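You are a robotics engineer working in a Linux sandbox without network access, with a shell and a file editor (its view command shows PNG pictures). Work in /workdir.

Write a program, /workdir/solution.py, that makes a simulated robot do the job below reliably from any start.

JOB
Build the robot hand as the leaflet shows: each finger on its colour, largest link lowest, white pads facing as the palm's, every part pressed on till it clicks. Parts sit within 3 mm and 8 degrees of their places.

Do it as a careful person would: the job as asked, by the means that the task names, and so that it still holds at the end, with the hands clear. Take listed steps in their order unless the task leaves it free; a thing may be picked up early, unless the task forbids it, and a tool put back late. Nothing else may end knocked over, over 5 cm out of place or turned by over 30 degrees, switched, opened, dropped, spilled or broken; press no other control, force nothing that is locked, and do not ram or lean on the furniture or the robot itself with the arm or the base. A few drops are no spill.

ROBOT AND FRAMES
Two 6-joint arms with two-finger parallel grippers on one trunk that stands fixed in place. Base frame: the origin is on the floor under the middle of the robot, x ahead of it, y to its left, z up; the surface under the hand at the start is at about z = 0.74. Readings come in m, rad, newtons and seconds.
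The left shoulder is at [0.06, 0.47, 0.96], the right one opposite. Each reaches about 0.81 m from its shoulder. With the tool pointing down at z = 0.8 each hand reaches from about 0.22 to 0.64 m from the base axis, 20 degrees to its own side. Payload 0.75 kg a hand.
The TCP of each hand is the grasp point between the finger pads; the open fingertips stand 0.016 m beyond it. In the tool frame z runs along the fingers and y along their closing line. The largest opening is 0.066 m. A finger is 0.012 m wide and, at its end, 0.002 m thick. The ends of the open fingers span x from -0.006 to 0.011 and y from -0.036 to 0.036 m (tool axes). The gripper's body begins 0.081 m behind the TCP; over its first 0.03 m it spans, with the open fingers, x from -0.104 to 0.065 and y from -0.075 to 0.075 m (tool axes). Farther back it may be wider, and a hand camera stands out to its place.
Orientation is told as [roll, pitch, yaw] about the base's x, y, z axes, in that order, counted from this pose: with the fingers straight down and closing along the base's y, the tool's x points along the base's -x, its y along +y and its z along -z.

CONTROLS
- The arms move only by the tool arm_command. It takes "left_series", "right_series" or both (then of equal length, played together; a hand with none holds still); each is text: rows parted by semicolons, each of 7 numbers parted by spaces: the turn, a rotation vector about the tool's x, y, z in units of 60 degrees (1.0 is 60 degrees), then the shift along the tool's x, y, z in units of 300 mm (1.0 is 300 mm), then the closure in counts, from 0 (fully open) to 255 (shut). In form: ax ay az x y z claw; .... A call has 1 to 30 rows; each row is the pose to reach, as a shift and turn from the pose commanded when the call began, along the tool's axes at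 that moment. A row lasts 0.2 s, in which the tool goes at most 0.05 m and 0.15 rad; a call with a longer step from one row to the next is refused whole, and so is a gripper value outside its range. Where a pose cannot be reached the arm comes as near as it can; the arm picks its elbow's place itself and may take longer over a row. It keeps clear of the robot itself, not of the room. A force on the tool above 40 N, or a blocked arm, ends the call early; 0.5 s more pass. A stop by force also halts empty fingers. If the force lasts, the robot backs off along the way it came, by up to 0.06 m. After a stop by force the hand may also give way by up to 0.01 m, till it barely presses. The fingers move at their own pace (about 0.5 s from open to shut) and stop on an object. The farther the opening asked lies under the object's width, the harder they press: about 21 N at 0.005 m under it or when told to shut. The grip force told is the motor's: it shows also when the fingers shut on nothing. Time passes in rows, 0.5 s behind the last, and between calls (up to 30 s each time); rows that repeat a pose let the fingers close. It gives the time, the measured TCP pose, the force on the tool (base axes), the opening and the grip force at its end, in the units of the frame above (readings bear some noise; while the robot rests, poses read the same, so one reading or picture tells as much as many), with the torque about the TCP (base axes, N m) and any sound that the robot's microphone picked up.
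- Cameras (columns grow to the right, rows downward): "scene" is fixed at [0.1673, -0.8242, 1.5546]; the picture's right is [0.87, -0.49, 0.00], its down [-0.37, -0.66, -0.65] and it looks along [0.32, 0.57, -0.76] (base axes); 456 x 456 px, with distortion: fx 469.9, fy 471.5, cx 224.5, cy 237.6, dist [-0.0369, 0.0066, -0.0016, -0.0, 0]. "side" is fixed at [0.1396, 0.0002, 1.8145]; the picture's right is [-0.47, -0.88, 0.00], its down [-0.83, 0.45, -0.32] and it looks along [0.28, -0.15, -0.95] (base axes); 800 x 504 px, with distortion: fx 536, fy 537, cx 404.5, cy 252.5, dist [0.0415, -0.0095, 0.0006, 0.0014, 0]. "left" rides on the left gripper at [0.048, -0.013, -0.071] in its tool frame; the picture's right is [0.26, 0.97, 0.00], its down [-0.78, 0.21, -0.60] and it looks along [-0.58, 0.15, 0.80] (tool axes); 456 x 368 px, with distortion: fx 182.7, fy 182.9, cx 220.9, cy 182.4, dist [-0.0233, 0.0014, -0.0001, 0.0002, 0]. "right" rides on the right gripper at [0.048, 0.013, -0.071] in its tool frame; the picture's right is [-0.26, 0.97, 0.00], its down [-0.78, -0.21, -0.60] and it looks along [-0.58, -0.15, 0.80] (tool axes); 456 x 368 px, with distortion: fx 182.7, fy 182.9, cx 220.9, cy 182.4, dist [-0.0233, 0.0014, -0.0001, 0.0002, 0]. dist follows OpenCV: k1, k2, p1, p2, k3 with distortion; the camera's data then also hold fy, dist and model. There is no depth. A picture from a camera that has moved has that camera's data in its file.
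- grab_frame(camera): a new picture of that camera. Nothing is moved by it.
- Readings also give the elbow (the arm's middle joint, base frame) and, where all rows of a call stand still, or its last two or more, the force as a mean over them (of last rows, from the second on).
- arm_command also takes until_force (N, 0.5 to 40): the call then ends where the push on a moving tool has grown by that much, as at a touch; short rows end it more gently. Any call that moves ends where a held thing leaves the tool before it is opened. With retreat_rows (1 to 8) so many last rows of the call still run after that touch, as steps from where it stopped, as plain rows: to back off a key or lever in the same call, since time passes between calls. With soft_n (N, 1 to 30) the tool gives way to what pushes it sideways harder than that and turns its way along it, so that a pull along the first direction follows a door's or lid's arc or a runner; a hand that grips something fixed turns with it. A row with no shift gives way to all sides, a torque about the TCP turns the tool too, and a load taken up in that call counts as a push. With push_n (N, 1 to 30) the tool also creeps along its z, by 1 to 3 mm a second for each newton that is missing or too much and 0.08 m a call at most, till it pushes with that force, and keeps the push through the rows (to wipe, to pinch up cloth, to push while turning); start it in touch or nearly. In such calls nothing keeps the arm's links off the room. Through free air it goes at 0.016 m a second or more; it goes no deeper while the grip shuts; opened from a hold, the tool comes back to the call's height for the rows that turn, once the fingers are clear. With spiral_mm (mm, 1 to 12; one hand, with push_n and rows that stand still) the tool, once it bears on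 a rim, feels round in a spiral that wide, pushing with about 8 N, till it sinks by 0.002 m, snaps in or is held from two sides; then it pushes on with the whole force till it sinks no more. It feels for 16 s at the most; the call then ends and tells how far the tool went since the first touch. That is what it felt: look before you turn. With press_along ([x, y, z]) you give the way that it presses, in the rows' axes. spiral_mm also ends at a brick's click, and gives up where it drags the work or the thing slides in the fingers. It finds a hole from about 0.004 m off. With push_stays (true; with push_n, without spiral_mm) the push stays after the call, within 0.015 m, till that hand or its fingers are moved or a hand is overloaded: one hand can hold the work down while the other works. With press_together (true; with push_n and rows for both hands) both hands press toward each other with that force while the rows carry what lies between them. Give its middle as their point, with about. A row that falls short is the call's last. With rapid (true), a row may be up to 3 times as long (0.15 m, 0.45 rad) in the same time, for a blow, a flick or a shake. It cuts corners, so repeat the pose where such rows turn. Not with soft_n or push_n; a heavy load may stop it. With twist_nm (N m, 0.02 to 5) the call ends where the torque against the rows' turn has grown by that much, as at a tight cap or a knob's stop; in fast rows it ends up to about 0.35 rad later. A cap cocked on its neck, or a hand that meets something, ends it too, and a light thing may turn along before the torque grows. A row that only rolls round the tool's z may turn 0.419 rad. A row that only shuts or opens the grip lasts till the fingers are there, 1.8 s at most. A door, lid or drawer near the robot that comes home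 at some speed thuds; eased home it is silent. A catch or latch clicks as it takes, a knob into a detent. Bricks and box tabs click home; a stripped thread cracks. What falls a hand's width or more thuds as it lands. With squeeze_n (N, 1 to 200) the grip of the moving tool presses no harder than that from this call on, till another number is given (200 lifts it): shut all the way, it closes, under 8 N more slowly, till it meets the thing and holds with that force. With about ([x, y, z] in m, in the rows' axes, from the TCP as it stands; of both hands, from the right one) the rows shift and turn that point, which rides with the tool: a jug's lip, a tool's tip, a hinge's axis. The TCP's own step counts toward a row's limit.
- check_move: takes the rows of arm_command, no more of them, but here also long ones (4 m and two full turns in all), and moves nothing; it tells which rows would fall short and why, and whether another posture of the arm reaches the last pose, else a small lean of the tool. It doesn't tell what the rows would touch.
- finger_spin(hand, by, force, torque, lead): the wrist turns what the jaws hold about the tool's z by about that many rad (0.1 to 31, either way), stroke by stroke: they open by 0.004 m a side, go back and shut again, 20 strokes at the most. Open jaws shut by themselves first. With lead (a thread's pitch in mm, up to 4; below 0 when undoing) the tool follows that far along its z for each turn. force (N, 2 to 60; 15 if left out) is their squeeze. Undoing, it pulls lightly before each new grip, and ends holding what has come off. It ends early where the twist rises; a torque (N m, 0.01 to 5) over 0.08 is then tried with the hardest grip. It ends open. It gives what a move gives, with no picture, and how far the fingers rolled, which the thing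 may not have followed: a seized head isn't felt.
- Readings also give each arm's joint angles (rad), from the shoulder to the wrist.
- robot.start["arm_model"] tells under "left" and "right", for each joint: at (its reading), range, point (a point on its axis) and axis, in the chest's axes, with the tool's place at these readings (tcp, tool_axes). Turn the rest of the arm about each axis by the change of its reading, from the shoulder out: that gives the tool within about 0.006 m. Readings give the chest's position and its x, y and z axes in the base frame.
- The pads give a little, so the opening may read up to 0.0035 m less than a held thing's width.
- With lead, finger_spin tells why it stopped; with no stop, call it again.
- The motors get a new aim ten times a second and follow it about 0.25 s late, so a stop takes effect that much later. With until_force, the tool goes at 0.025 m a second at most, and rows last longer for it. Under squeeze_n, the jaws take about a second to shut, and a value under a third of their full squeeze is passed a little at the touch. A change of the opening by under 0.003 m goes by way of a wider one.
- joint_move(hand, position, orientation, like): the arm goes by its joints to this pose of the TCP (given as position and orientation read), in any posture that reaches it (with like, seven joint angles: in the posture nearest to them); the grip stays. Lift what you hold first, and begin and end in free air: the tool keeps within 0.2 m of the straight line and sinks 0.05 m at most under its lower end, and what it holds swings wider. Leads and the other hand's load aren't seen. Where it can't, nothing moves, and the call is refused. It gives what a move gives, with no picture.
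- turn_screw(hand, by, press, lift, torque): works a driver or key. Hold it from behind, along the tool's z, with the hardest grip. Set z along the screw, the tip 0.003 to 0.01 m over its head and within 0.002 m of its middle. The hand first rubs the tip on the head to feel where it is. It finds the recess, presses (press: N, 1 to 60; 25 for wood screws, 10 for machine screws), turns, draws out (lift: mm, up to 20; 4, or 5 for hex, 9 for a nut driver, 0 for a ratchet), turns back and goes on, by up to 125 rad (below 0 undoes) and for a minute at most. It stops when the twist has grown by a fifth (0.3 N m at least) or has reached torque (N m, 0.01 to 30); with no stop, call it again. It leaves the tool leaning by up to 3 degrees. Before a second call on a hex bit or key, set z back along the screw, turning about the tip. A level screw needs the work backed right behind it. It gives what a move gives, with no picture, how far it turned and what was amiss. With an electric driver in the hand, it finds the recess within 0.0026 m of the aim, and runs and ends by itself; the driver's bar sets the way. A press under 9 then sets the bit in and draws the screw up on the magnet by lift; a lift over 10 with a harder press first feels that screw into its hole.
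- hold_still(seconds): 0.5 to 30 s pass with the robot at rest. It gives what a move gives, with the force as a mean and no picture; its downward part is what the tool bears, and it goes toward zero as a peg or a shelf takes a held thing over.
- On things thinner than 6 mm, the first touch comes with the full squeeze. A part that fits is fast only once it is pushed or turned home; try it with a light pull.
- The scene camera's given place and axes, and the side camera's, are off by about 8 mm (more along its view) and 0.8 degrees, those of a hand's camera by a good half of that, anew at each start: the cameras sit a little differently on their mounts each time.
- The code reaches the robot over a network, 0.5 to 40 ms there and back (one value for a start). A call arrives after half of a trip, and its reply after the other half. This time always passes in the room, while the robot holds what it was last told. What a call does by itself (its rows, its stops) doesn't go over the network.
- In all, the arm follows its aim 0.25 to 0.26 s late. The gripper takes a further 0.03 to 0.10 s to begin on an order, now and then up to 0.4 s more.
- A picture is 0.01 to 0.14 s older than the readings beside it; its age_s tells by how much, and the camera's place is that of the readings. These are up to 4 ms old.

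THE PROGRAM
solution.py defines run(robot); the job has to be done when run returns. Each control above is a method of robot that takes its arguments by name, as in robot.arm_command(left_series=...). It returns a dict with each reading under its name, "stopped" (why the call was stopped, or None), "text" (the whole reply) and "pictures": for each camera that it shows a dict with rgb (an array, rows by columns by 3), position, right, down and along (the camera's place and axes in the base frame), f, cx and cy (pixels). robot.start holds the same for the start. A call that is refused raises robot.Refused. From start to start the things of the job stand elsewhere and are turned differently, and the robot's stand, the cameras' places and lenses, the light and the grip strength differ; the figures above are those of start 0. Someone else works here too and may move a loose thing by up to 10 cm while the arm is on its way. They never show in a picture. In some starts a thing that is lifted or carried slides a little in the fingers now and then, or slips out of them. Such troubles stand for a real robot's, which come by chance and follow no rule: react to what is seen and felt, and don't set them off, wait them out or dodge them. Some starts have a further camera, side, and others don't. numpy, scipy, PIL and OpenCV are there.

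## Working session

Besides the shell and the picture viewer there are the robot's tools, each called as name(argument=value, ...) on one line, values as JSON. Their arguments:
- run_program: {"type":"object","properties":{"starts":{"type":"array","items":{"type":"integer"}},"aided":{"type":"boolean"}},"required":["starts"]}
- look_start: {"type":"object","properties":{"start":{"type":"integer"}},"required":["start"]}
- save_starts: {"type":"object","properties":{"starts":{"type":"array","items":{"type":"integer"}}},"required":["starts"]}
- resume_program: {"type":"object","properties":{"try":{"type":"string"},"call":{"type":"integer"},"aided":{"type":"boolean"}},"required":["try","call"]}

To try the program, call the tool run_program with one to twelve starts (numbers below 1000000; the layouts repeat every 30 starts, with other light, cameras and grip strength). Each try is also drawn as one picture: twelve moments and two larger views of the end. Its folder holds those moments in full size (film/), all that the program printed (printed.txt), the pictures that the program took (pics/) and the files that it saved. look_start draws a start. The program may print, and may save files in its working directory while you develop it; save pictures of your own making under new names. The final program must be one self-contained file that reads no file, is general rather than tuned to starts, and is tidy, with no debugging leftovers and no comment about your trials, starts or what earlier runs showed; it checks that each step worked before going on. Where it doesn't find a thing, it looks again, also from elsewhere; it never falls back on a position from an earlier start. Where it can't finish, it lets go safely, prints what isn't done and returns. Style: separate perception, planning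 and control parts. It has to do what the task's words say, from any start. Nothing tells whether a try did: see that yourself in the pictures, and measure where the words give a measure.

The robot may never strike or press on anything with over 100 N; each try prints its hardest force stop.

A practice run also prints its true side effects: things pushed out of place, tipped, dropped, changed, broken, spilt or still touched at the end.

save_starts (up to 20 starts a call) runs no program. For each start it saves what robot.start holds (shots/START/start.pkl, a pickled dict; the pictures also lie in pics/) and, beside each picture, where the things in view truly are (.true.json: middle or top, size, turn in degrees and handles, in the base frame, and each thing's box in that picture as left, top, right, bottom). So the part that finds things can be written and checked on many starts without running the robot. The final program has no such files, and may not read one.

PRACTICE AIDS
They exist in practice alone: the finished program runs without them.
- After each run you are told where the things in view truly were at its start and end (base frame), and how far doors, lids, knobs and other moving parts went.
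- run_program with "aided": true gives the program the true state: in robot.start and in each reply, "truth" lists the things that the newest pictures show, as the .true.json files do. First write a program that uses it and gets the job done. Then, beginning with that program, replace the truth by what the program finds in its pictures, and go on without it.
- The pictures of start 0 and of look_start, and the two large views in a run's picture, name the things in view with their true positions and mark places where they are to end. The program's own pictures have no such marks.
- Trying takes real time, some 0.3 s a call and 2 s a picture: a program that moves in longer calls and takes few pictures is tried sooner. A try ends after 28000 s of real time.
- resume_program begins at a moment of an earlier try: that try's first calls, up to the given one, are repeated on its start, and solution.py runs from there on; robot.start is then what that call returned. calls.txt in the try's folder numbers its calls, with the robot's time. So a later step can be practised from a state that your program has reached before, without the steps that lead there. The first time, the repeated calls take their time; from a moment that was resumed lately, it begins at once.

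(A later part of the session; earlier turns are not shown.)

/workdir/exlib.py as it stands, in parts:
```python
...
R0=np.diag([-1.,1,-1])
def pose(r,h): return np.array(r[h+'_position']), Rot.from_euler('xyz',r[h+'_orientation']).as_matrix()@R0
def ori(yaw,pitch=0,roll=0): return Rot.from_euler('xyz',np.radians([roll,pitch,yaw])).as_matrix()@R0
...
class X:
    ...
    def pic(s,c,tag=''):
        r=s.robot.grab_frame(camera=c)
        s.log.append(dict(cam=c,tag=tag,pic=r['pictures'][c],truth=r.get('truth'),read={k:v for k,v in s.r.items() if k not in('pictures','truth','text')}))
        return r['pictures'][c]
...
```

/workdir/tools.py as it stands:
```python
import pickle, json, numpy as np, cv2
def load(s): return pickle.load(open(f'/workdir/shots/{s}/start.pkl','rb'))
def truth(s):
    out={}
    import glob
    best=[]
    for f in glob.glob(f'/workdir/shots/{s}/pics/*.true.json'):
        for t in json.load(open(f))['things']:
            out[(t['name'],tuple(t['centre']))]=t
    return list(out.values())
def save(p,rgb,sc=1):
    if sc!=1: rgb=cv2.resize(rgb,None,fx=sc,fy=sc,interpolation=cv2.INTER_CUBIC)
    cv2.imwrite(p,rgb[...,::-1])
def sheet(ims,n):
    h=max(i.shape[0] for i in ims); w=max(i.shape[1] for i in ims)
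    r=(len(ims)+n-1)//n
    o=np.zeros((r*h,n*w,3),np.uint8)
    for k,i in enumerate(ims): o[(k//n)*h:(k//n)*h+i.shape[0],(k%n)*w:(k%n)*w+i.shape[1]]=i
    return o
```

```bash
cd /workdir; cat > geo.py <<'E'
import numpy as np, cv2
from scipy.spatial import ConvexHull
from scipy.spatial.transform import Rotation
NOTHING,RED,GREEN,BLUE,YELLOW,DARK,WHITE,METAL,JAW=range(9)
COLOURS={'red':RED,'green':GREEN,'blue':BLUE,'yellow':YELLOW}
def frame(p=(0,0,0),R=None):
    T=np.eye(4); T[:3,3]=p
    if R is not None: T[:3,:3]=R
    return T
def rotvec(v): return Rotation.from_rotvec(v).as_matrix()
def rz(a): return rotvec([0,0,a])
def inv(T): return frame(-T[:3,:3].T@T[:3,3],T[:3,:3].T)
def apply(T,P): return np.asarray(P)@T[:3,:3].T+T[:3,3]
def box(x,y,z): return np.array([(a,b,c) for a in x for b in y for c in z],float)/1000
def ring(r,n): 
    a=(np.arange(n)+.5)*2*np.pi/n; r=r*2/(1+np.cos(np.pi/n)); return np.c_[r*np.cos(a),r*np.sin(a)]
def lathe(profile,n=12): return np.vstack([np.c_[ring(r,n),np.full(n,z)] for r,z in profile])/1000
class Shape:
    def __init__(s,solids):
        s.solids=solids
        planes,first,edges,sides,owner=[],[],[],[],[]
        for k,(pts,stuff) in enumerate(solids):
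            hull=ConvexHull(pts)
            eq=hull.equations
            same=(eq[:,:3]@eq[:,:3].T>1-1e-7).argmax(1)
            keep,face=np.unique(same,return_inverse=True)
            first.append(len(planes))
            for i,tri in enumerate(hull.simplices):
                for j,other in enumerate(hull.neighbors[i]):
                    if face[i]<face[other]:
                        edges.append(pts[np.delete(tri,j)]); sides.append((first[-1]+face[i],first[-1]+face[other])); owner.append(k)
            planes.extend(eq[keep])
        s.planes,s.first,s.edges,s.sides,s.owner=map(np.array,(planes,first,edges,sides,owner))
        s.stuff=np.array([m for _,m in solids])
        s.points=np.vstack([p for p,_ in solids])
        s.centre=(s.points.min(0)+s.points.max(0))/2; s.radius=np.linalg.norm(s.points-s.centre,axis=1).max()
    def cast(s,T,rays):
        depth=np.full(len(rays),np.inf); stuff=np.zeros(len(rays),int)
        c=apply(T,s.centre); near=np.nonzero((rays@c)**2>=(c@c-s.radius**2)*(rays*rays).sum(1))[0]
        if len(near):
            n=s.planes[:,:3]@T[:3,:3].T; d=s.planes[:,3]-n@T[:3,3]
            den=rays[near]@n.T; den[den==0]=1e-12; t=-d/den
            tin=np.maximum.reduceat(np.where(den<0,t,-np.inf),s.first,axis=1)
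            tout=np.minimum.reduceat(np.where(den>0,t,np.inf),s.first,axis=1)
            tin[(tin>=tout)|(tin<=0)]=np.inf
            k=tin.argmin(1); depth[near]=tin.min(1); stuff[near]=np.where(np.isfinite(depth[near]),s.stuff[k],NOTHING)
        return depth,stuff
def cast(bodies,rays):
    depth=np.full(len(rays),np.inf); stuff=np.zeros(len(rays),int)
    for shape,T in bodies:
        d,m=shape.cast(T,rays); n=d<depth; depth[n]=d[n]; stuff[n]=m[n]
    return depth,stuff
CHROMA=np.array([[1,-.5,-.5],[-.5,1,-.5],[-.5,-.5,1],[.5,.5,-1]],np.float32)
class View:
    def __init__(s,pic,gamma=1.0):
        s.T=frame(pic['position'],Rotation.from_matrix(np.c_[pic['right'],pic['down'],pic['along']]).as_matrix())
        s.f=np.array([pic['f'],pic.get('fy',pic['f'])]); s.c=np.array([pic['cx'],pic['cy']]); s.dist=np.array(pic.get('dist',np.zeros(5)),float)
        s.K=np.array([[s.f[0],0,s.c[0]],[0,s.f[1],s.c[1]],[0,0,1]])
        s.rgb=pic['rgb']; im=pic['rgb'].astype(np.float32)
        px=im[::3,::3].reshape(-1,3); px=px[(px.min(1)>45)&(px.max(1)<245)]
        s.im=(im/np.median(px/px.mean(1,keepdims=True),0)/np.median(px.mean(1))).astype(np.float32)**gamma
        s.signal=np.dstack([s.im.mean(2),s.im@CHROMA.T])
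    def project(s,P):
        x,y=P[...,0]/P[...,2],P[...,1]/P[...,2]; k1,k2,p1,p2,k3=s.dist; r=x*x+y*y; g=1+r*(k1+r*(k2+r*k3))
        return np.stack([x*g+2*p1*x*y+p2*(r+2*x*x),y*g+p1*(r+2*y*y)+2*p2*x*y],-1)*s.f+s.c
    def rays(s,uv):
        xy=cv2.undistortPoints(np.asarray(uv,float).reshape(-1,1,2),s.K,s.dist).reshape(-1,2)
        return np.c_[xy,np.ones(len(xy))]
    def sample(s,uv):
        u=uv.astype(np.float32); return np.dstack([cv2.remap(s.signal[...,i],u[...,0],u[...,1],cv2.INTER_CUBIC,borderMode=cv2.BORDER_REPLICATE) for i in range(5)])
def edge_points(view,shape,T,spacing=2.5):
    eye=inv(T)[:3,3]; front=shape.planes[:,:3]@eye+shape.planes[:,3]>0
    a,b=front[shape.sides].T; n=shape.planes[:,:3][shape.sides]
    sharp=(n[:,0]*n[:,1]).sum(1)<.3
    ids=np.nonzero((a!=b)|(a&b&sharp))[0]
    E=apply(T,shape.edges[ids]); ok=E[...,2].min(1)>.015; ids,E=ids[ok],E[ok]
    uv=view.project(E); cnt=np.clip(np.round(np.linalg.norm(uv[:,0]-uv[:,1],axis=1)/spacing),1,60).astype(int)
    e=np.repeat(np.arange(len(ids)),cnt); t=(np.arange(cnt.sum())-np.repeat(np.cumsum(cnt)-cnt,cnt)+.5)/cnt[e]
    return ids[e],t,E[e,0]+(E[e,1]-E[e,0])*t[:,None],E[e,1]-E[e,0]
def find_edges(view,bodies,others,reach):
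    """returns body idx, edge id, t, P (camera), normal, offset, weight, kind"""
    got=[edge_points(view,s,T) for s,T in bodies]
    bi=np.concatenate([np.full(len(g[0]),i) for i,g in enumerate(got)]); ids,t,P,D=[np.concatenate(x) for x in zip(*got)]
    uv=view.project(P); h,w=view.im.shape[:2]
    tan=view.project(P+D*1e-3)-uv; N=np.c_[-tan[:,1],tan[:,0]]/np.linalg.norm(tan,axis=1)[:,None].clip(1e-12)
    ok=(uv>4).all(1)&(uv<(w-5,h-5)).all(1)&(np.abs(P[:,:2]/P[:,2:]).max(1)<1.6)
    ok[ok]=cast(bodies+others,P[ok]/P[ok,2:])[0]>P[ok,2]-3e-4
    bi,ids,t,P,N,uv=[x[ok] for x in (bi,ids,t,P,N,uv)]
    if not len(P): return None
    probe=np.array([-2.4,-1.4,-.3,.3,1.4,2.4])
    m=cast(bodies+others,view.rays(uv[:,None]+N[:,None]*probe[:,None]))[1].reshape(-1,6)
    ca,cb=m[:,2],m[:,3]; cola,colb=(ca>=RED)&(ca<=YELLOW),(cb>=RED)&(cb<=YELLOW)
    chan=np.zeros(len(P),int); sign=np.zeros(len(P)); wt=np.zeros(len(P))
    free=~((m==METAL)|(m==JAW)).any(1)
    A=cola&(m[:,:3]==ca[:,None]).all(1)&(m[:,3:]!=ca[:,None]).all(1)&free
    B=colb&(m[:,3:]==cb[:,None]).all(1)&(m[:,:3]!=cb[:,None]).all(1)&free
    chan[A],sign[A],wt[A]=ca[A],-1,1; chan[B],sign[B],wt[B]=cb[B],1,1
    plain=(m[:,:3]==ca[:,None]).all(1)&(m[:,3:]==cb[:,None]).all(1)&free
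    L=plain&~cola&~colb&(ca!=cb); wt[L]=.6; sign[L&(ca==DARK)]=1; sign[L&(cb==DARK)]=-1
    C=plain&cola&(ca==cb); wt[C]=.3; chan[C]=ca[C]
    ok=wt>0; bi,ids,t,P,N,uv,chan,sign,wt=[x[ok] for x in (bi,ids,t,P,N,uv,chan,sign,wt)]
    if not len(P): return None
    s=np.arange(-reach-1.5,reach+1.51,.5); i=np.arange(len(P))
    T=np.c_[N[:,1],-N[:,0]]
    prof=sum(view.sample(uv[:,None]+N[:,None]*s[:,None]+T[:,None]*k)[i,:,chan] for k in (-.8,0,.8))/3
    g=prof[:,4:]+prof[:,3:-1]-prof[:,1:-3]-prof[:,:-4]; s=s[2:-2]
    g=np.where(sign[:,None]==0,np.abs(g),g*sign[:,None])
    peak=(g[:,1:-1]>=g[:,:-2])&(g[:,1:-1]>g[:,2:])
    k=(g[:,1:-1]*peak*np.exp(-.5*(s[1:-1]/reach)**2)).argmax(1)+1
    g0,g1,g2=g[i,k-1],g[i,k],g[i,k+1]
    off=s[k]+.25*np.clip((g0-g2)/np.minimum(g0-2*g1+g2,-1e-9),-1,1)
    wt=wt*peak[i,k-1]*np.clip((g1-.03)/.1,0,1)
    return dict(bi=bi,ids=ids,t=t,P=P,N=N,uv=uv,off=off,wt=wt,chan=chan,sign=sign,g=g1)
def jac(view,P,N,pivot):
    G=np.stack([((view.project(P+1e-6*e)-view.project(P))*N).sum(1)/1e-6 for e in np.eye(3)],1)
    return np.c_[G,np.cross(P-pivot,G)]
def refine(view,bodies,others=(),sig=(.01,.01,.01,.1,.1,.1),reaches=(8,6,4,3,2,2)):
    M=np.eye(4); pivot=apply(bodies[0][1],bodies[0][0].centre); x=np.zeros(6); prior=np.diag(1/np.square(sig))
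    for reach in reaches:
        e=find_edges(view,[(s,M@T) for s,T in bodies],list(others),reach)
        if e is None: break
        J=jac(view,e['P'],e['N'],pivot+x[:3]); dx=np.zeros(6)
        for sc in (reach/2,reach/3,reach/5,reach/5):
            w=e['wt']/(1+((e['off']-J@dx)/sc)**2)**2/sc**2/4
            dx=np.linalg.solve(J.T@(J*w[:,None])+prior,J.T@(w*e['off'])-prior@x)
        x=x+dx; M=frame(pivot+x[:3],rotvec(x[3:]))@frame(-pivot)
    if e is not None: e['res']=e['off']-J@dx; e['H']=J.T@(J*w[:,None])
    return M,e
def overlay(view,bodies,e=None,sc=4,roi=None,others=()):
    im=cv2.resize(view.rgb,None,fx=sc,fy=sc,interpolation=cv2.INTER_CUBIC)
    im=np.clip(im*1.3,0,255).astype(np.uint8); allu=[]
    for s,T in bodies:
        ids,t,P,D=edge_points(view,s,T,1.0)
        ok=cast(list(bodies)+list(others),P/P[:,2:])[0]>P[:,2]-3e-4
        uv=view.project(P[ok]); allu.append(uv)
        for u in uv:
            if np.abs(u).max()<2000: cv2.circle(im,tuple(np.round((u+.5)*sc-.5).astype(int)),0,(255,0,255),-1)
    if e is not None:
        for u,n,o,w in zip(e['uv'],e['N'],e['off'],e['wt']):
            if w>.1: cv2.circle(im,tuple(np.round((u+n*o+.5)*sc-.5).astype(int)),1,(0,255,255),-1)
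    if roi:
        c=np.round(np.vstack(allu).mean(0)).astype(int)*sc; r=roi*sc
        im=cv2.copyMakeBorder(im,r,r,r,r,0); c=np.clip(c,0,(im.shape[1]-2*r,im.shape[0]-2*r)); im=im[c[1]:c[1]+2*r,c[0]:c[0]+2*r]
    return im
def link(p,col,round_peg=False):
    w,d,h=p['w']/2,p['d']/2,p['h']
    S=[(box((-w,w),(-d,d),(0,h)),col),(box((-p['pw']/2,p['pw']/2),(-d-p['pt'],-d+1),(p['p0'],p['p1'])),WHITE)]
    if 'mt' in p: S.append((box((-p['mw']/2,p['mw']/2),(d-1,d+p['mt']),(p['m0'],p['m1'])),DARK))
    S.append((lathe([(p['dr'],-w-.3),(p['dr'],w+.3)])[:,[2,0,1]]+(0,0,p['dz']/1000),DARK))
    S.append((lathe([(4.5,h-1),(4.5,h+8)],8) if round_peg else box((-7,7),(-4.5,4.5),(h-1,h+9)),METAL))
    return Shape(S)
G={'knuckle':dict(w=34,d=30,h=48,pw=26,pt=1,p0=6,p1=42,mt=7,mw=28,m0=6,m1=42,dr=8,dz=36),
   'long link':dict(w=27,d=26,h=38,pw=18,pt=1,p0=6,p1=32,mt=6,mw=22,m0=6,m1=32,dr=7,dz=28),
   'short link':dict(w=23,d=22,h=28,pw=14,pt=1,p0=6,p1=22,dr=6,dz=18)}
E
cat > t1.py <<'E'
from geo import *; from tools import *
L=pickle.load(open('runs/004_start0/log.pkl','rb'))
ims=[]
for i in (8,9,11,13,15,17,19,20,21,23,25,27,29,30,32,34,36,38,40,39):
    l=L[i]; t=[t for t in l['truth'] if t['name']==l['tag']][0]; col,kind=l['tag'].split(' ',1)
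    v=View(l['pic']); s=link(G[kind],COLOURS[col],kind=='short link')
    T=inv(v.T)@frame([*t['centre'][:2],.74],rz(np.radians(t['yaw'])))
    # centroid init
    m=(v.signal[...,COLOURS[col]]>.2).astype(np.uint8); n,lab,st,ce=cv2.connectedComponentsWithStats(m)
    u=v.project(apply(T,s.centre)); k=1+np.argmin(np.linalg.norm(ce[1:]-u,axis=1)+1e3*(st[1:,4]<300))
    c=apply(T,s.centre); T[:3,3]+=v.rays(ce[k])[0]*c[2]-c
    M,e=refine(v,[(s,T)],reaches=(10,10,8,6,4,3,2,2)); T=M@T
    W=v.T@T; print(i,np.round(1000*(W[:3,3]-[*t['centre'][:2],.74]),1),np.round(np.degrees(Rotation.from_matrix(W[:3,:3]@rz(-np.radians(t['yaw']))).as_rotvec()),1),np.median(np.abs(e['res'])).round(2))
    ims.append(overlay(v,[(s,T)],e,3,60))
save('v/a.png',sheet(ims,5))
E
python3 t1.py
```

```text
8 [-2.7 -4.   2.3] [-4.9 -0.5  4. ] 0.21
9 [-5.8  3.3 -1.7] [-3.4 -1.1  3.9] 0.55
11 [13.5  6.8 11.5] [-3.3  1.3  2.2] 0.88
13 [11.8  4.8  5.1] [-5.1 -0.5  6.9] 0.37
15 [11.2 -3.7  3.8] [-3.6  1.4  5.1] 0.32
17 [-7.9 -2.5 -6.1] [ 0.7 -1.8  4.1] 0.21
19 [ -2.  -10.   -4.6] [ 1.4 -0.7  3.3] 0.53
20 [5.1 5.9 0. ] [ 1.  -1.7 -0.3] 0.26
21 [1.7 7.8 1.1] [ 0.9 -2.4 -0.6] 0.58
23 [ 6.8 -3.3  1.5] [ 0.9 -3.7 -1.3] 0.27
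25 [ 0.  11.2  0.7] [ 4.  -0.7  1.2] 0.51
27 [-4.6  6.2 -0.6] [-1.  -1.  -0.7] 0.39
29 [ 7.3 -1.  -1.7] [ 0.3 -2.6 -0.2] 0.22
30 [ 7.7 -7.5  3.3] [ 0.3 -5.7 -1.1] 0.62
32 [10.1 -2.2  1.3] [ 0.8 -5.9  0.1] 0.37
34 [5.7 3.  1.6] [ 2.2 -5.5 -0.3] 0.17
36 [ 0.5  4.4 -0.1] [ 0.4 -0.7  0.4] 0.18
38 [ -2.9 -13.7  11.1] [-0.5 -0.4 -1.5] 0.23
40 [ -6.  -11.8   5.5] [-0.9  1.4 -1.7] 0.3
39 [ -5.9 -11.8   5.2] [-0.5  1.2 -1.6] 0.33
```

View /workdir/v/a.png

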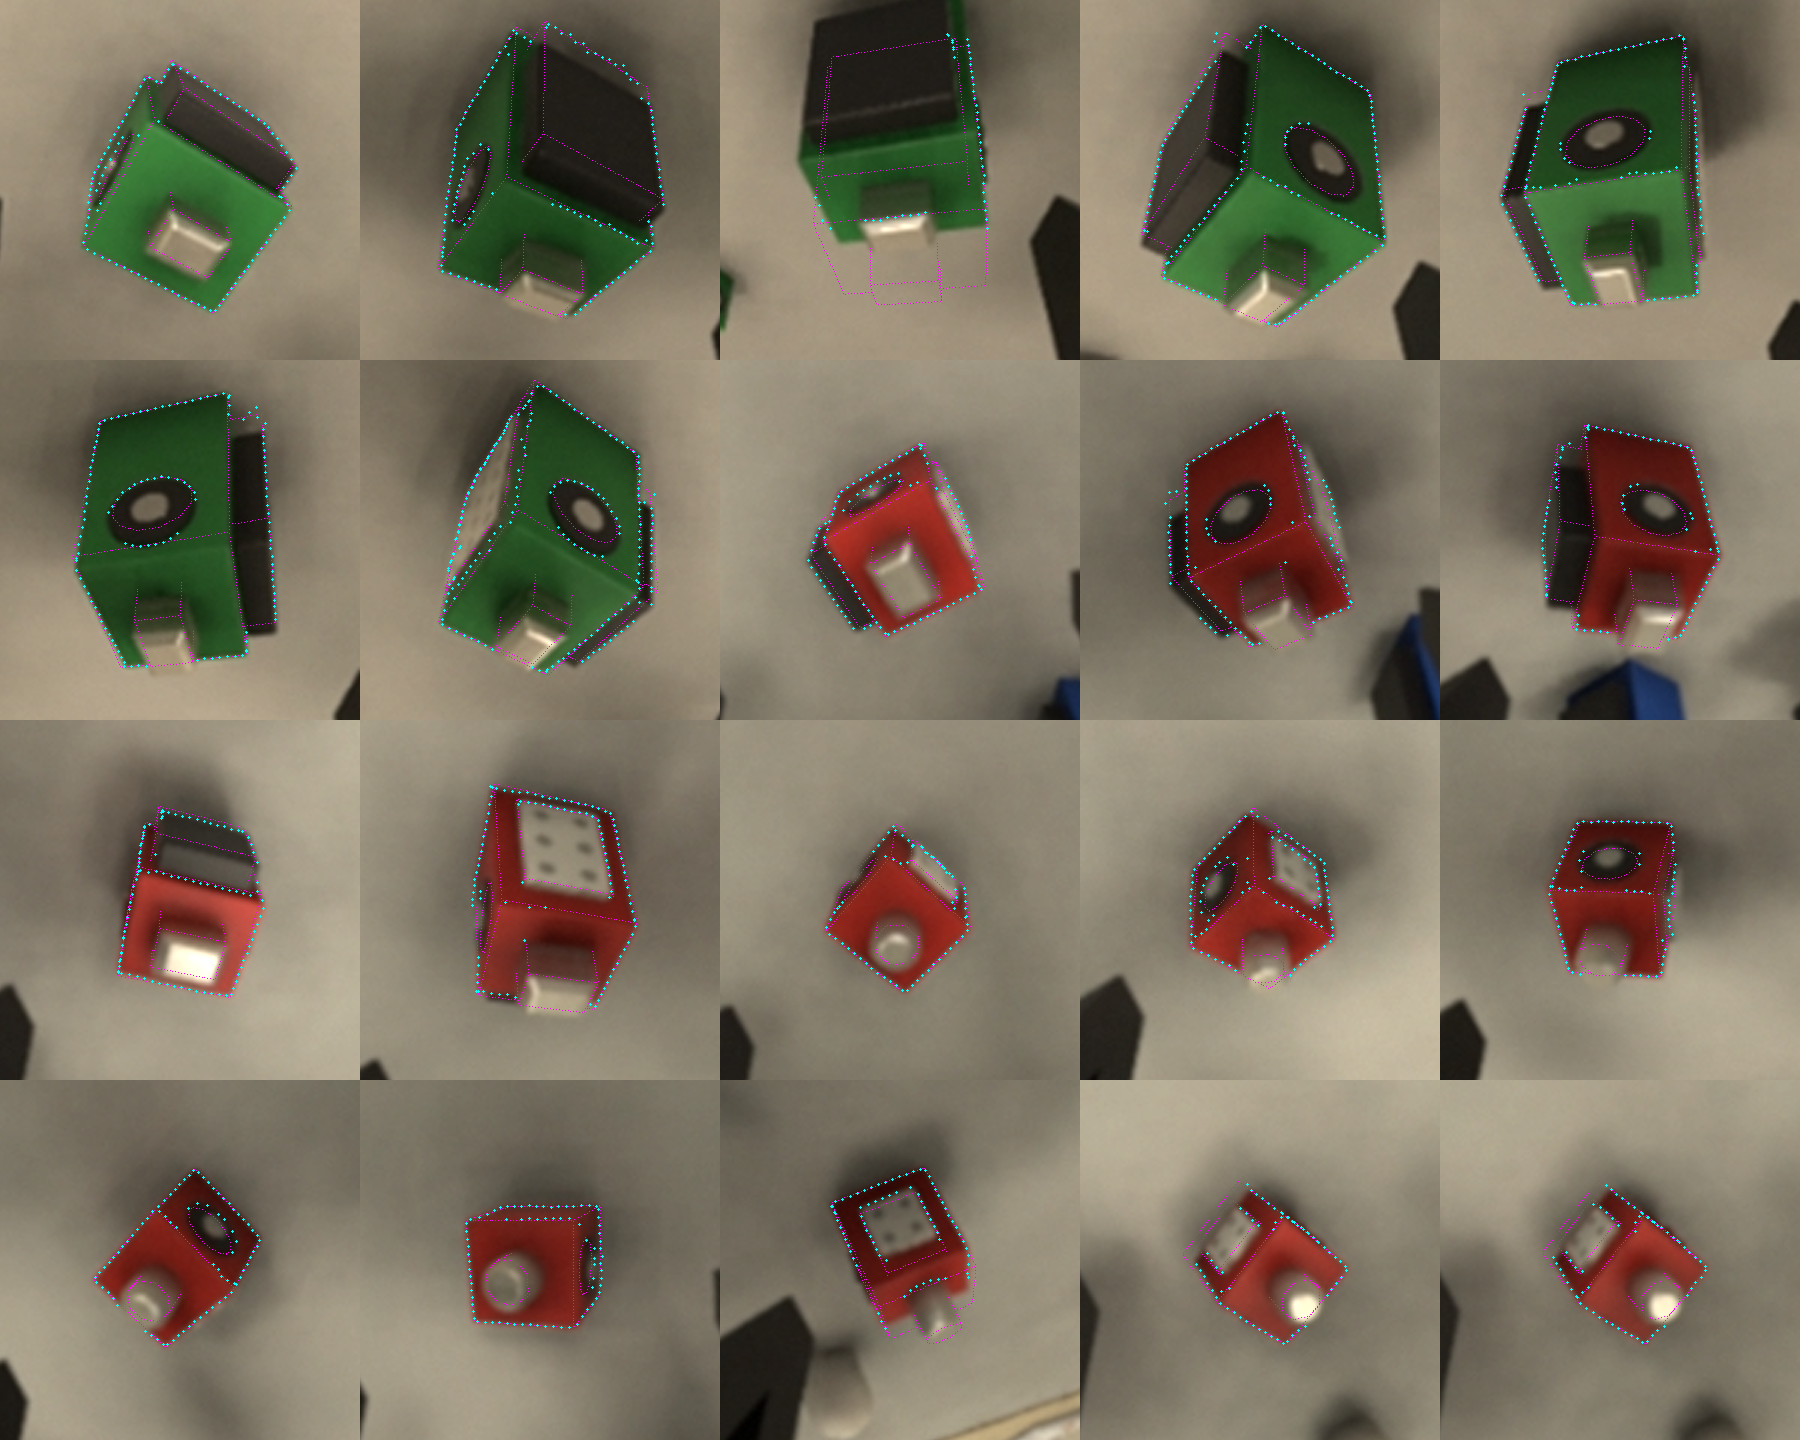

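```bash
cd /workdir; python3 - <<'E'
s=open('geo.py').read()
s=s.replace("edges.append(pts[np.delete(tri,j)]);","edges.append(pts[np.delete(tri,j)]); s.vid.append(np.delete(tri,j)+sum(len(p) for p,_ in solids[:k]));")
s=s.replace("        s.solids=solids\n","        s.solids=solids; s.vid=[]\n")
s=s.replace("def link(p,col,round_peg=False):","def link(p,col,round_peg=False): return Shape(link_solids(p,col,round_peg))\ndef link_solids(p,col,round_peg=False):").replace("    return Shape(S)\nG=","    return S\nG=")
open('geo.py','w').write(s)
E
cat > ba.py <<'E'
from geo import *; from tools import *
def ba(make,p,obs,fixed=(),iters=8,sigp=2.0,reaches=(5,4,3,3,2,2,2,2)):
    """obs: list of [view,T,others,arg]"""
    keys=[k for k in p if k not in fixed]; p=dict(p)
    for it in range(iters):
        H=np.eye(len(keys))/sigp**2; b=np.zeros(len(keys)); res=[]; cache={}
        for o in obs:
            v,T,others,arg=o[:4]
            if arg not in cache:
                s=Shape(make(p,arg)); cache[arg]=(s,np.array([np.vstack([q for q,_ in make({**p,k:p[k]+.01},arg)])-s.points for k in keys])/.01)
            s,dP=cache[arg]
            M,e=refine(v,[(s,T)],others,reaches=(reaches[it],)*2,sig=(.03,.03,.03,.2,.2,.2)); T=M@T; o[1]=T
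            e=find_edges(v,[(s,T)],list(others),reaches[it])
            if e is None: continue
            J=jac(v,e['P'],e['N'],T[:3,3]); vid=np.array(s.vid)[e['ids']]
            d=dP[:,vid[:,0]]*(1-e['t'])[:,None]+dP[:,vid[:,1]]*e['t'][:,None]
            Js=np.einsum('kni,ni->nk',d@T[:3,:3].T,J[:,:3])
            w=e['wt']/(1+(e['off']/(reaches[it]/4))**2)/.5**2/4
            A=J.T@(J*w[:,None])+1e-3*np.eye(6); B=J.T@(Js*w[:,None]); 
            H+=Js.T@(Js*w[:,None])-B.T@np.linalg.solve(A,B); b+=Js.T@(w*e['off'])-B.T@np.linalg.solve(A,J.T@(w*e['off']))
            res.append(np.median(np.abs(e['off'][e['wt']>.2])))
        d=np.linalg.solve(H,b)
        for k,x in zip(keys,d): p[k]+=x
    sd=np.sqrt(np.diag(np.linalg.inv(H)))
    print({k:(round(float(p[k]),2),round(float(s),2)) for k,s in zip(keys,sd)},'res',np.round(np.mean(res),3),np.round(np.max(res),2))
    return p
def blobinit(v,s,T,col):
    m=(v.signal[...,col]>.12).astype(np.uint8); n,lab,st,ce=cv2.connectedComponentsWithStats(m)
    T=T.copy(); u=v.project(apply(T,s.centre)); k=1+np.argmin(np.linalg.norm(ce[1:]-u,axis=1)+1e3*(st[1:,4]<300))
    for _ in range(3):
        u=v.project(apply(T,s.centre)); g=np.mgrid[-70:70:2,-70:70:2].reshape(2,-1).T+u
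        mm=s.cast(T,v.rays(g))[1]==col; c=apply(T,s.centre)
        T[:3,3]+=(v.rays(ce[k])[0]-v.rays(g[mm].mean(0))[0])*c[2]
    return T
E
cat > t2.py <<'E'
from ba import *
import sys
L=pickle.load(open('runs/004_start0/log.pkl','rb'))
for gamma in (1.0,2.2):
  for tag in ('green knuckle','red long link','red short link'):
    col,kind=tag.split(' ',1); obs=[]
    s=link(G[kind],COLOURS[col],kind=='short link')
    for l in L:
        if l['tag']!=tag: continue
        t=[t for t in l['truth'] if t['name']==l['tag']][0]
        v=View(l['pic']); T=inv(v.T)@frame([*t['centre'][:2],.74],rz(np.radians(t['yaw'])))
        T=blobinit(v,s,T,COLOURS[col]); T=refine(v,[(s,T)])[0]@T
        obs.append([View(l['pic'],gamma),T,[],COLOURS[col]])
    p=ba(lambda p,c:link_solids(p,c,kind=='short link'),G[kind],obs,fixed=('w',))
E
python3 t2.py; python3 -c "
from tools import *
L=pickle.load(open('runs/005_start0/log.pkl','rb'))
print([(i,l['tag']) for i,l in enumerate(L) if i==0 or l['tag']!=L[i-1]['tag']],len(L))
ims=[L[i]['pic']['rgb'] for i in (8,11,16,19,20,21,24,27,32,34,38,43)]
save('v/a.png',sheet(ims,4),1)
"
```

```text
{'d': (29.08, 0.13), 'h': (44.59, 0.43), 'pw': (24.27, 1.79), 'pt': (0.97, 0.29), 'p0': (0.8, 1.53), 'p1': (39.88, 1.99), 'mt': (6.72, 0.1), 'mw': (27.89, 0.19), 'm0': (10.68, 0.4), 'm1': (41.63, 0.44), 'dr': (9.02, 0.13), 'dz': (31.96, 0.42)} res 0.138 0.19
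{'d': (24.05, 0.18), 'h': (35.28, 0.51), 'pw': (17.0, 0.32), 'pt': (2.39, 0.23), 'p0': (6.62, 0.6), 'p1': (29.38, 0.91), 'mt': (6.71, 0.16), 'mw': (20.93, 0.29), 'm0': (10.77, 0.67), 'm1': (31.97, 0.5), 'dr': (7.45, 0.17), 'dz': (23.96, 0.58)} res 0.161 0.22
{'d': (21.01, 0.16), 'h': (23.76, 0.33), 'pw': (13.27, 0.25), 'pt': (1.69, 0.25), 'p0': (4.89, 0.42), 'p1': (17.5, 0.86), 'dr': (6.58, 0.18), 'dz': (13.86, 0.36)} res 0.136 0.19
{'d': (28.82, 0.13), 'h': (44.92, 0.51), 'pw': (23.73, 1.53), 'pt': (1.44, 0.25), 'p0': (4.76, 1.54), 'p1': (39.18, 1.29), 'mt': (6.79, 0.1), 'mw': (27.43, 0.21), 'm0': (11.16, 0.5), 'm1': (41.71, 0.5), 'dr': (9.03, 0.12), 'dz': (32.87, 0.48)} res 0.142 0.22
{'d': (23.95, 0.16), 'h': (34.85, 0.49), 'pw': (15.08, 0.33), 'pt': (1.82, 0.18), 'p0': (7.27, 0.55), 'p1': (28.74, 0.85), 'mt': (6.73, 0.15), 'mw': (20.63, 0.33), 'm0': (7.7, 1.33), 'm1': (31.79, 0.49), 'dr': (7.45, 0.16), 'dz': (24.77, 0.47)} res 0.175 0.32
{'d': (21.16, 0.14), 'h': (23.68, 0.32), 'pw': (11.36, 0.24), 'pt': (0.91, 0.21), 'p0': (6.22, 0.41), 'p1': (19.92, 1.03), 'dr': (6.52, 0.15), 'dz': (14.44, 0.33)} res 0.139 0.18
[(0, 'claw'), (8, 'fingertip'), (19, 'palm')] 51
```

View /workdir/v/a.png

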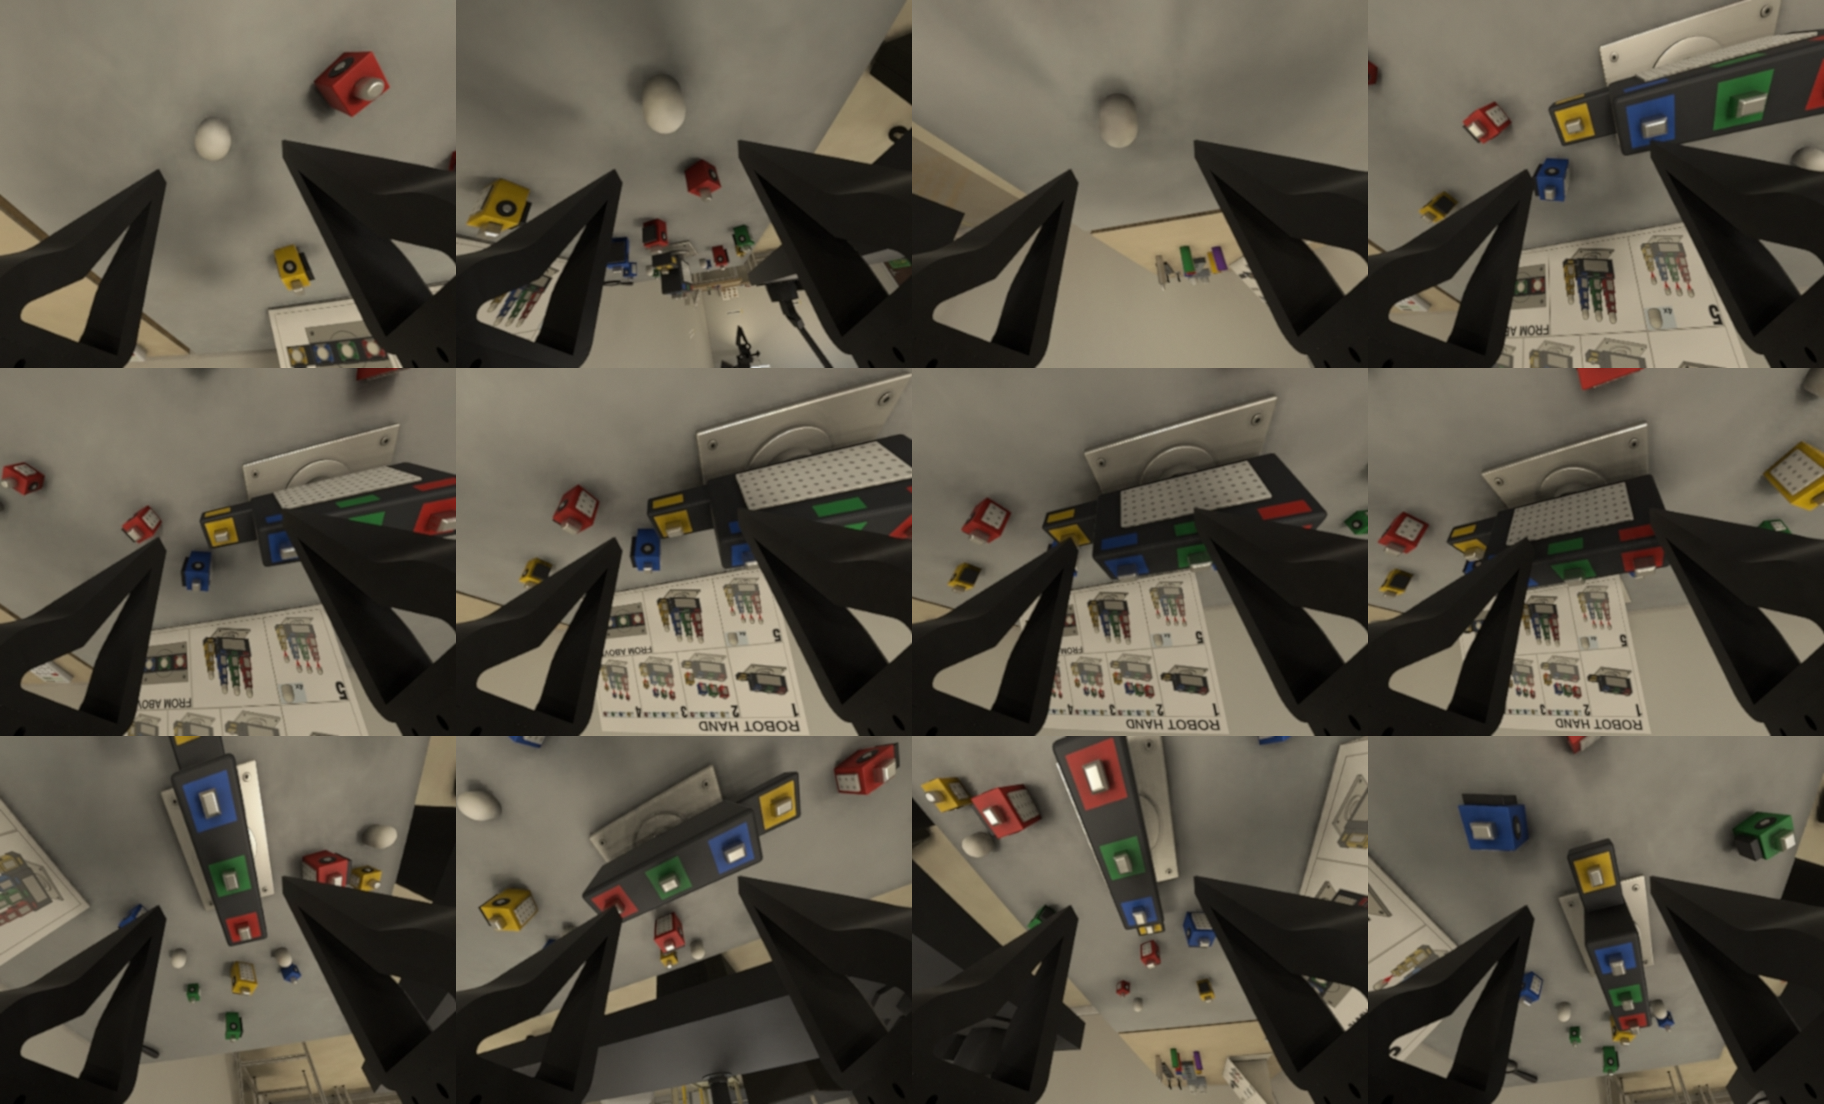

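```bash
cd /workdir; cat > t3.py <<'E'
from ba import *
L=pickle.load(open('runs/005_start0/log.pkl','rb'))
# rough triangulation of patch centroids
for col in (1,2,3,4):
    A=np.zeros((3,3)); b=np.zeros(3); guess=np.array([.43,{1:-.09,2:-.15,3:-.21,4:-.26}[col],.84 if col<4 else .8])
    for it in range(3):
        A[:]=0;b[:]=0;n=0
        for l in L[19:]:
            v=View(l['pic']); m=(v.signal[...,col]>.15)&(v.signal[...,1:].argmax(2)==col-1); k,lab,st,ce=cv2.connectedComponentsWithStats(m.astype(np.uint8))
            P=apply(inv(v.T),guess)
            if k<2 or P[2]<.03: continue
            u=v.project(P); d=np.linalg.norm(ce[1:]-u,axis=1)+1e3*(st[1:,4]<200); j=d.argmin()
            if d[j]>30: continue
            r=v.T[:3,:3]@v.rays(ce[j+1])[0]; r/=np.linalg.norm(r); M=np.eye(3)-np.outer(r,r); A+=M; b+=M@v.T[:3,3]; n+=1
        guess=np.linalg.solve(A,b)
    print(col,guess.round(4),n)
save('v/a.png',sheet([L[i]['pic']['rgb'][20:230,60:456] for i in (21,24,34,43)],2),2.2)
E
python3 t3.py
```

```text
1 [ 0.4249 -0.1017  0.8386] 27
2 [ 0.4254 -0.1536  0.8371] 29
3 [ 0.4251 -0.2057  0.8346] 29
4 [ 0.4258 -0.2604  0.7911] 24
```

View /workdir/v/a.png

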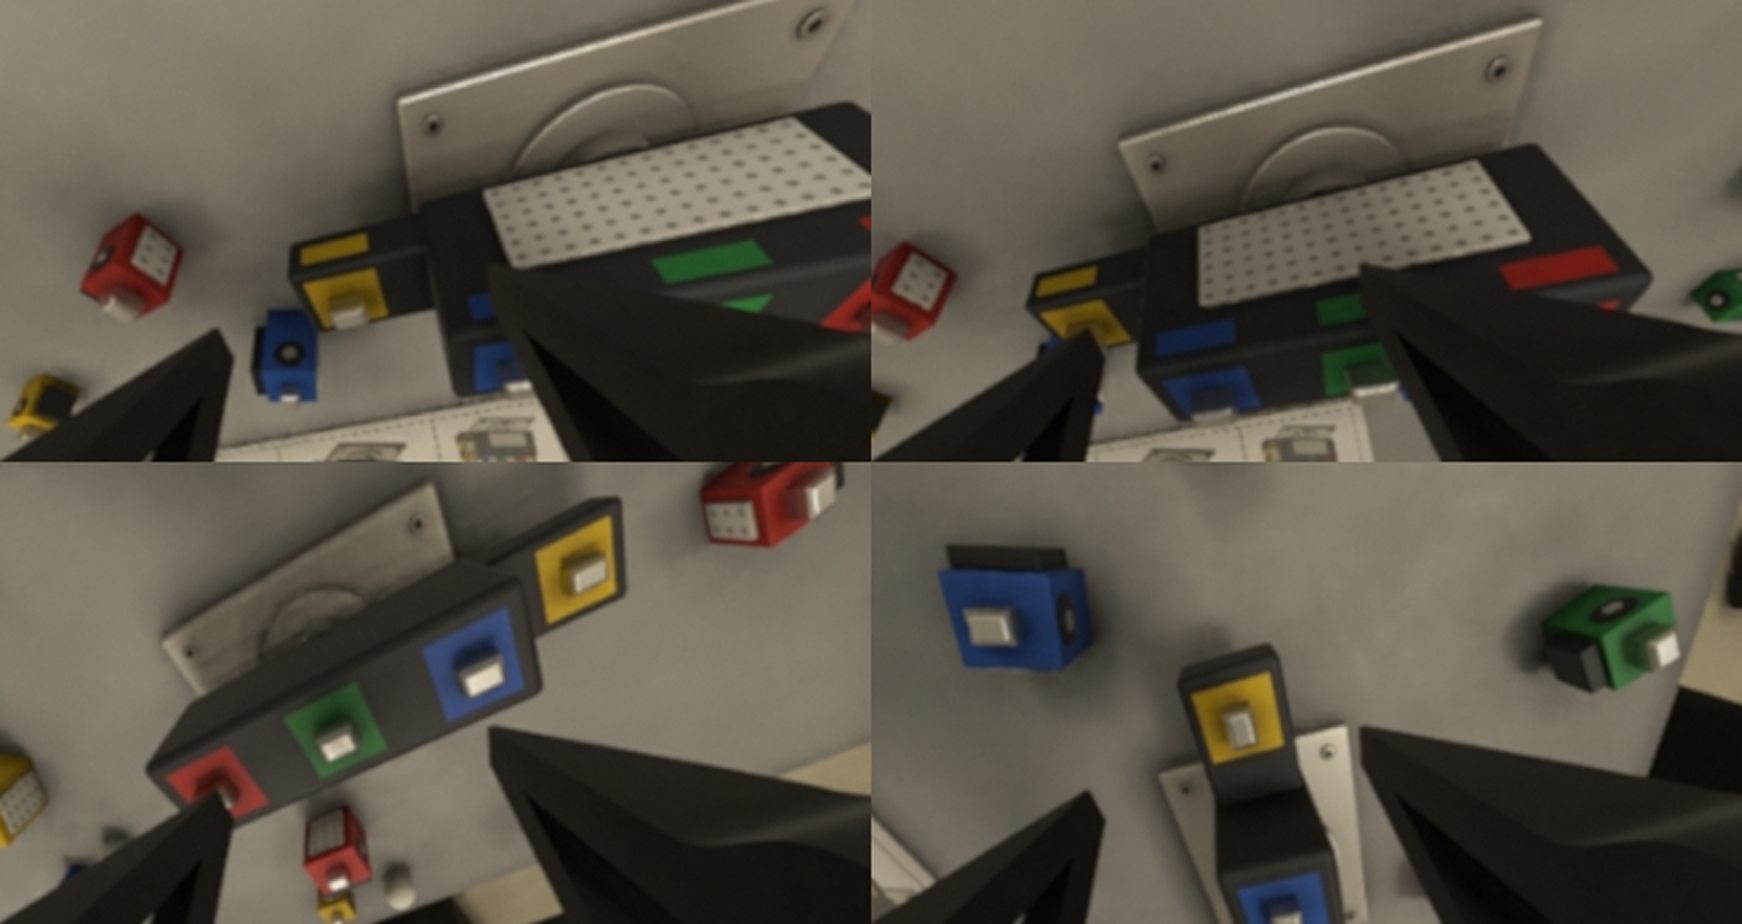

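```bash
cd /workdir; cat > t4.py <<'E'
from ba import *
from exlib import pose
L=pickle.load(open('runs/005_start0/log.pkl','rb'))
L4=pickle.load(open('runs/004_start0/log.pkl','rb'))
for h in ('left','right'):
    Ts=[]
    for s in range(30):
        st=load(s); v=View(st['pictures'][h]); Ts.append(inv(frame(*pose(st,h)))@v.T)
    Ts=np.array(Ts); print(h,Ts.mean(0).round(5)[:3].tolist(),Ts.std(0).max().round(5))
def fingers(p,gap):
    S=[]
    for sg in (-1,1):
        g=gap/2+p['g']
        pts=[(x,sg*y,z) for z,xs,t in ((p['z0'],(p['a0'],p['b0']),p['t0']),(-45,(p['a1'],p['b1']),p['t1'])) for x in xs for y in (g,g+t)]
        S.append((np.array(pts)/1000,DARK))
    return S
P=dict(g=0,z0=16,a0=-6,b0=6,t0=2,a1=-15,b1=15,t1=20)
ims=[]
for l in (L[0],L[2],L[4],L4[2],L4[4],L4[5]):
    h=l['cam']; v=View(l['pic']); T=inv(v.T)@frame(*pose(l['read'],h)); print(l['read'][h+'_finger_gap'])
    v.rgb=(255*(v.rgb/255.)**.6*.8).astype(np.uint8)
    ims.append(overlay(v,[(Shape(fingers(P,1000*l['read'][h+'_finger_gap'])),T)],None,2)[200:])
save('v/a.png',sheet(ims,2))
E
python3 t4.py
```

```text
left [[0.25592, -0.77579, -0.57675, 0.04802], [0.9667, 0.20529, 0.15281, -0.01264], [-0.00014, -0.59665, 0.8025, -0.07036]] 0.00105
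right [[-0.25603, -0.77574, -0.57678, 0.0481], [0.96667, -0.20564, -0.15251, 0.01275], [-0.0003, -0.5966, 0.80254, -0.07108]] 0.00112
0.0657
0.0451
0.0251
0.0659
0.0331
0.0162
```

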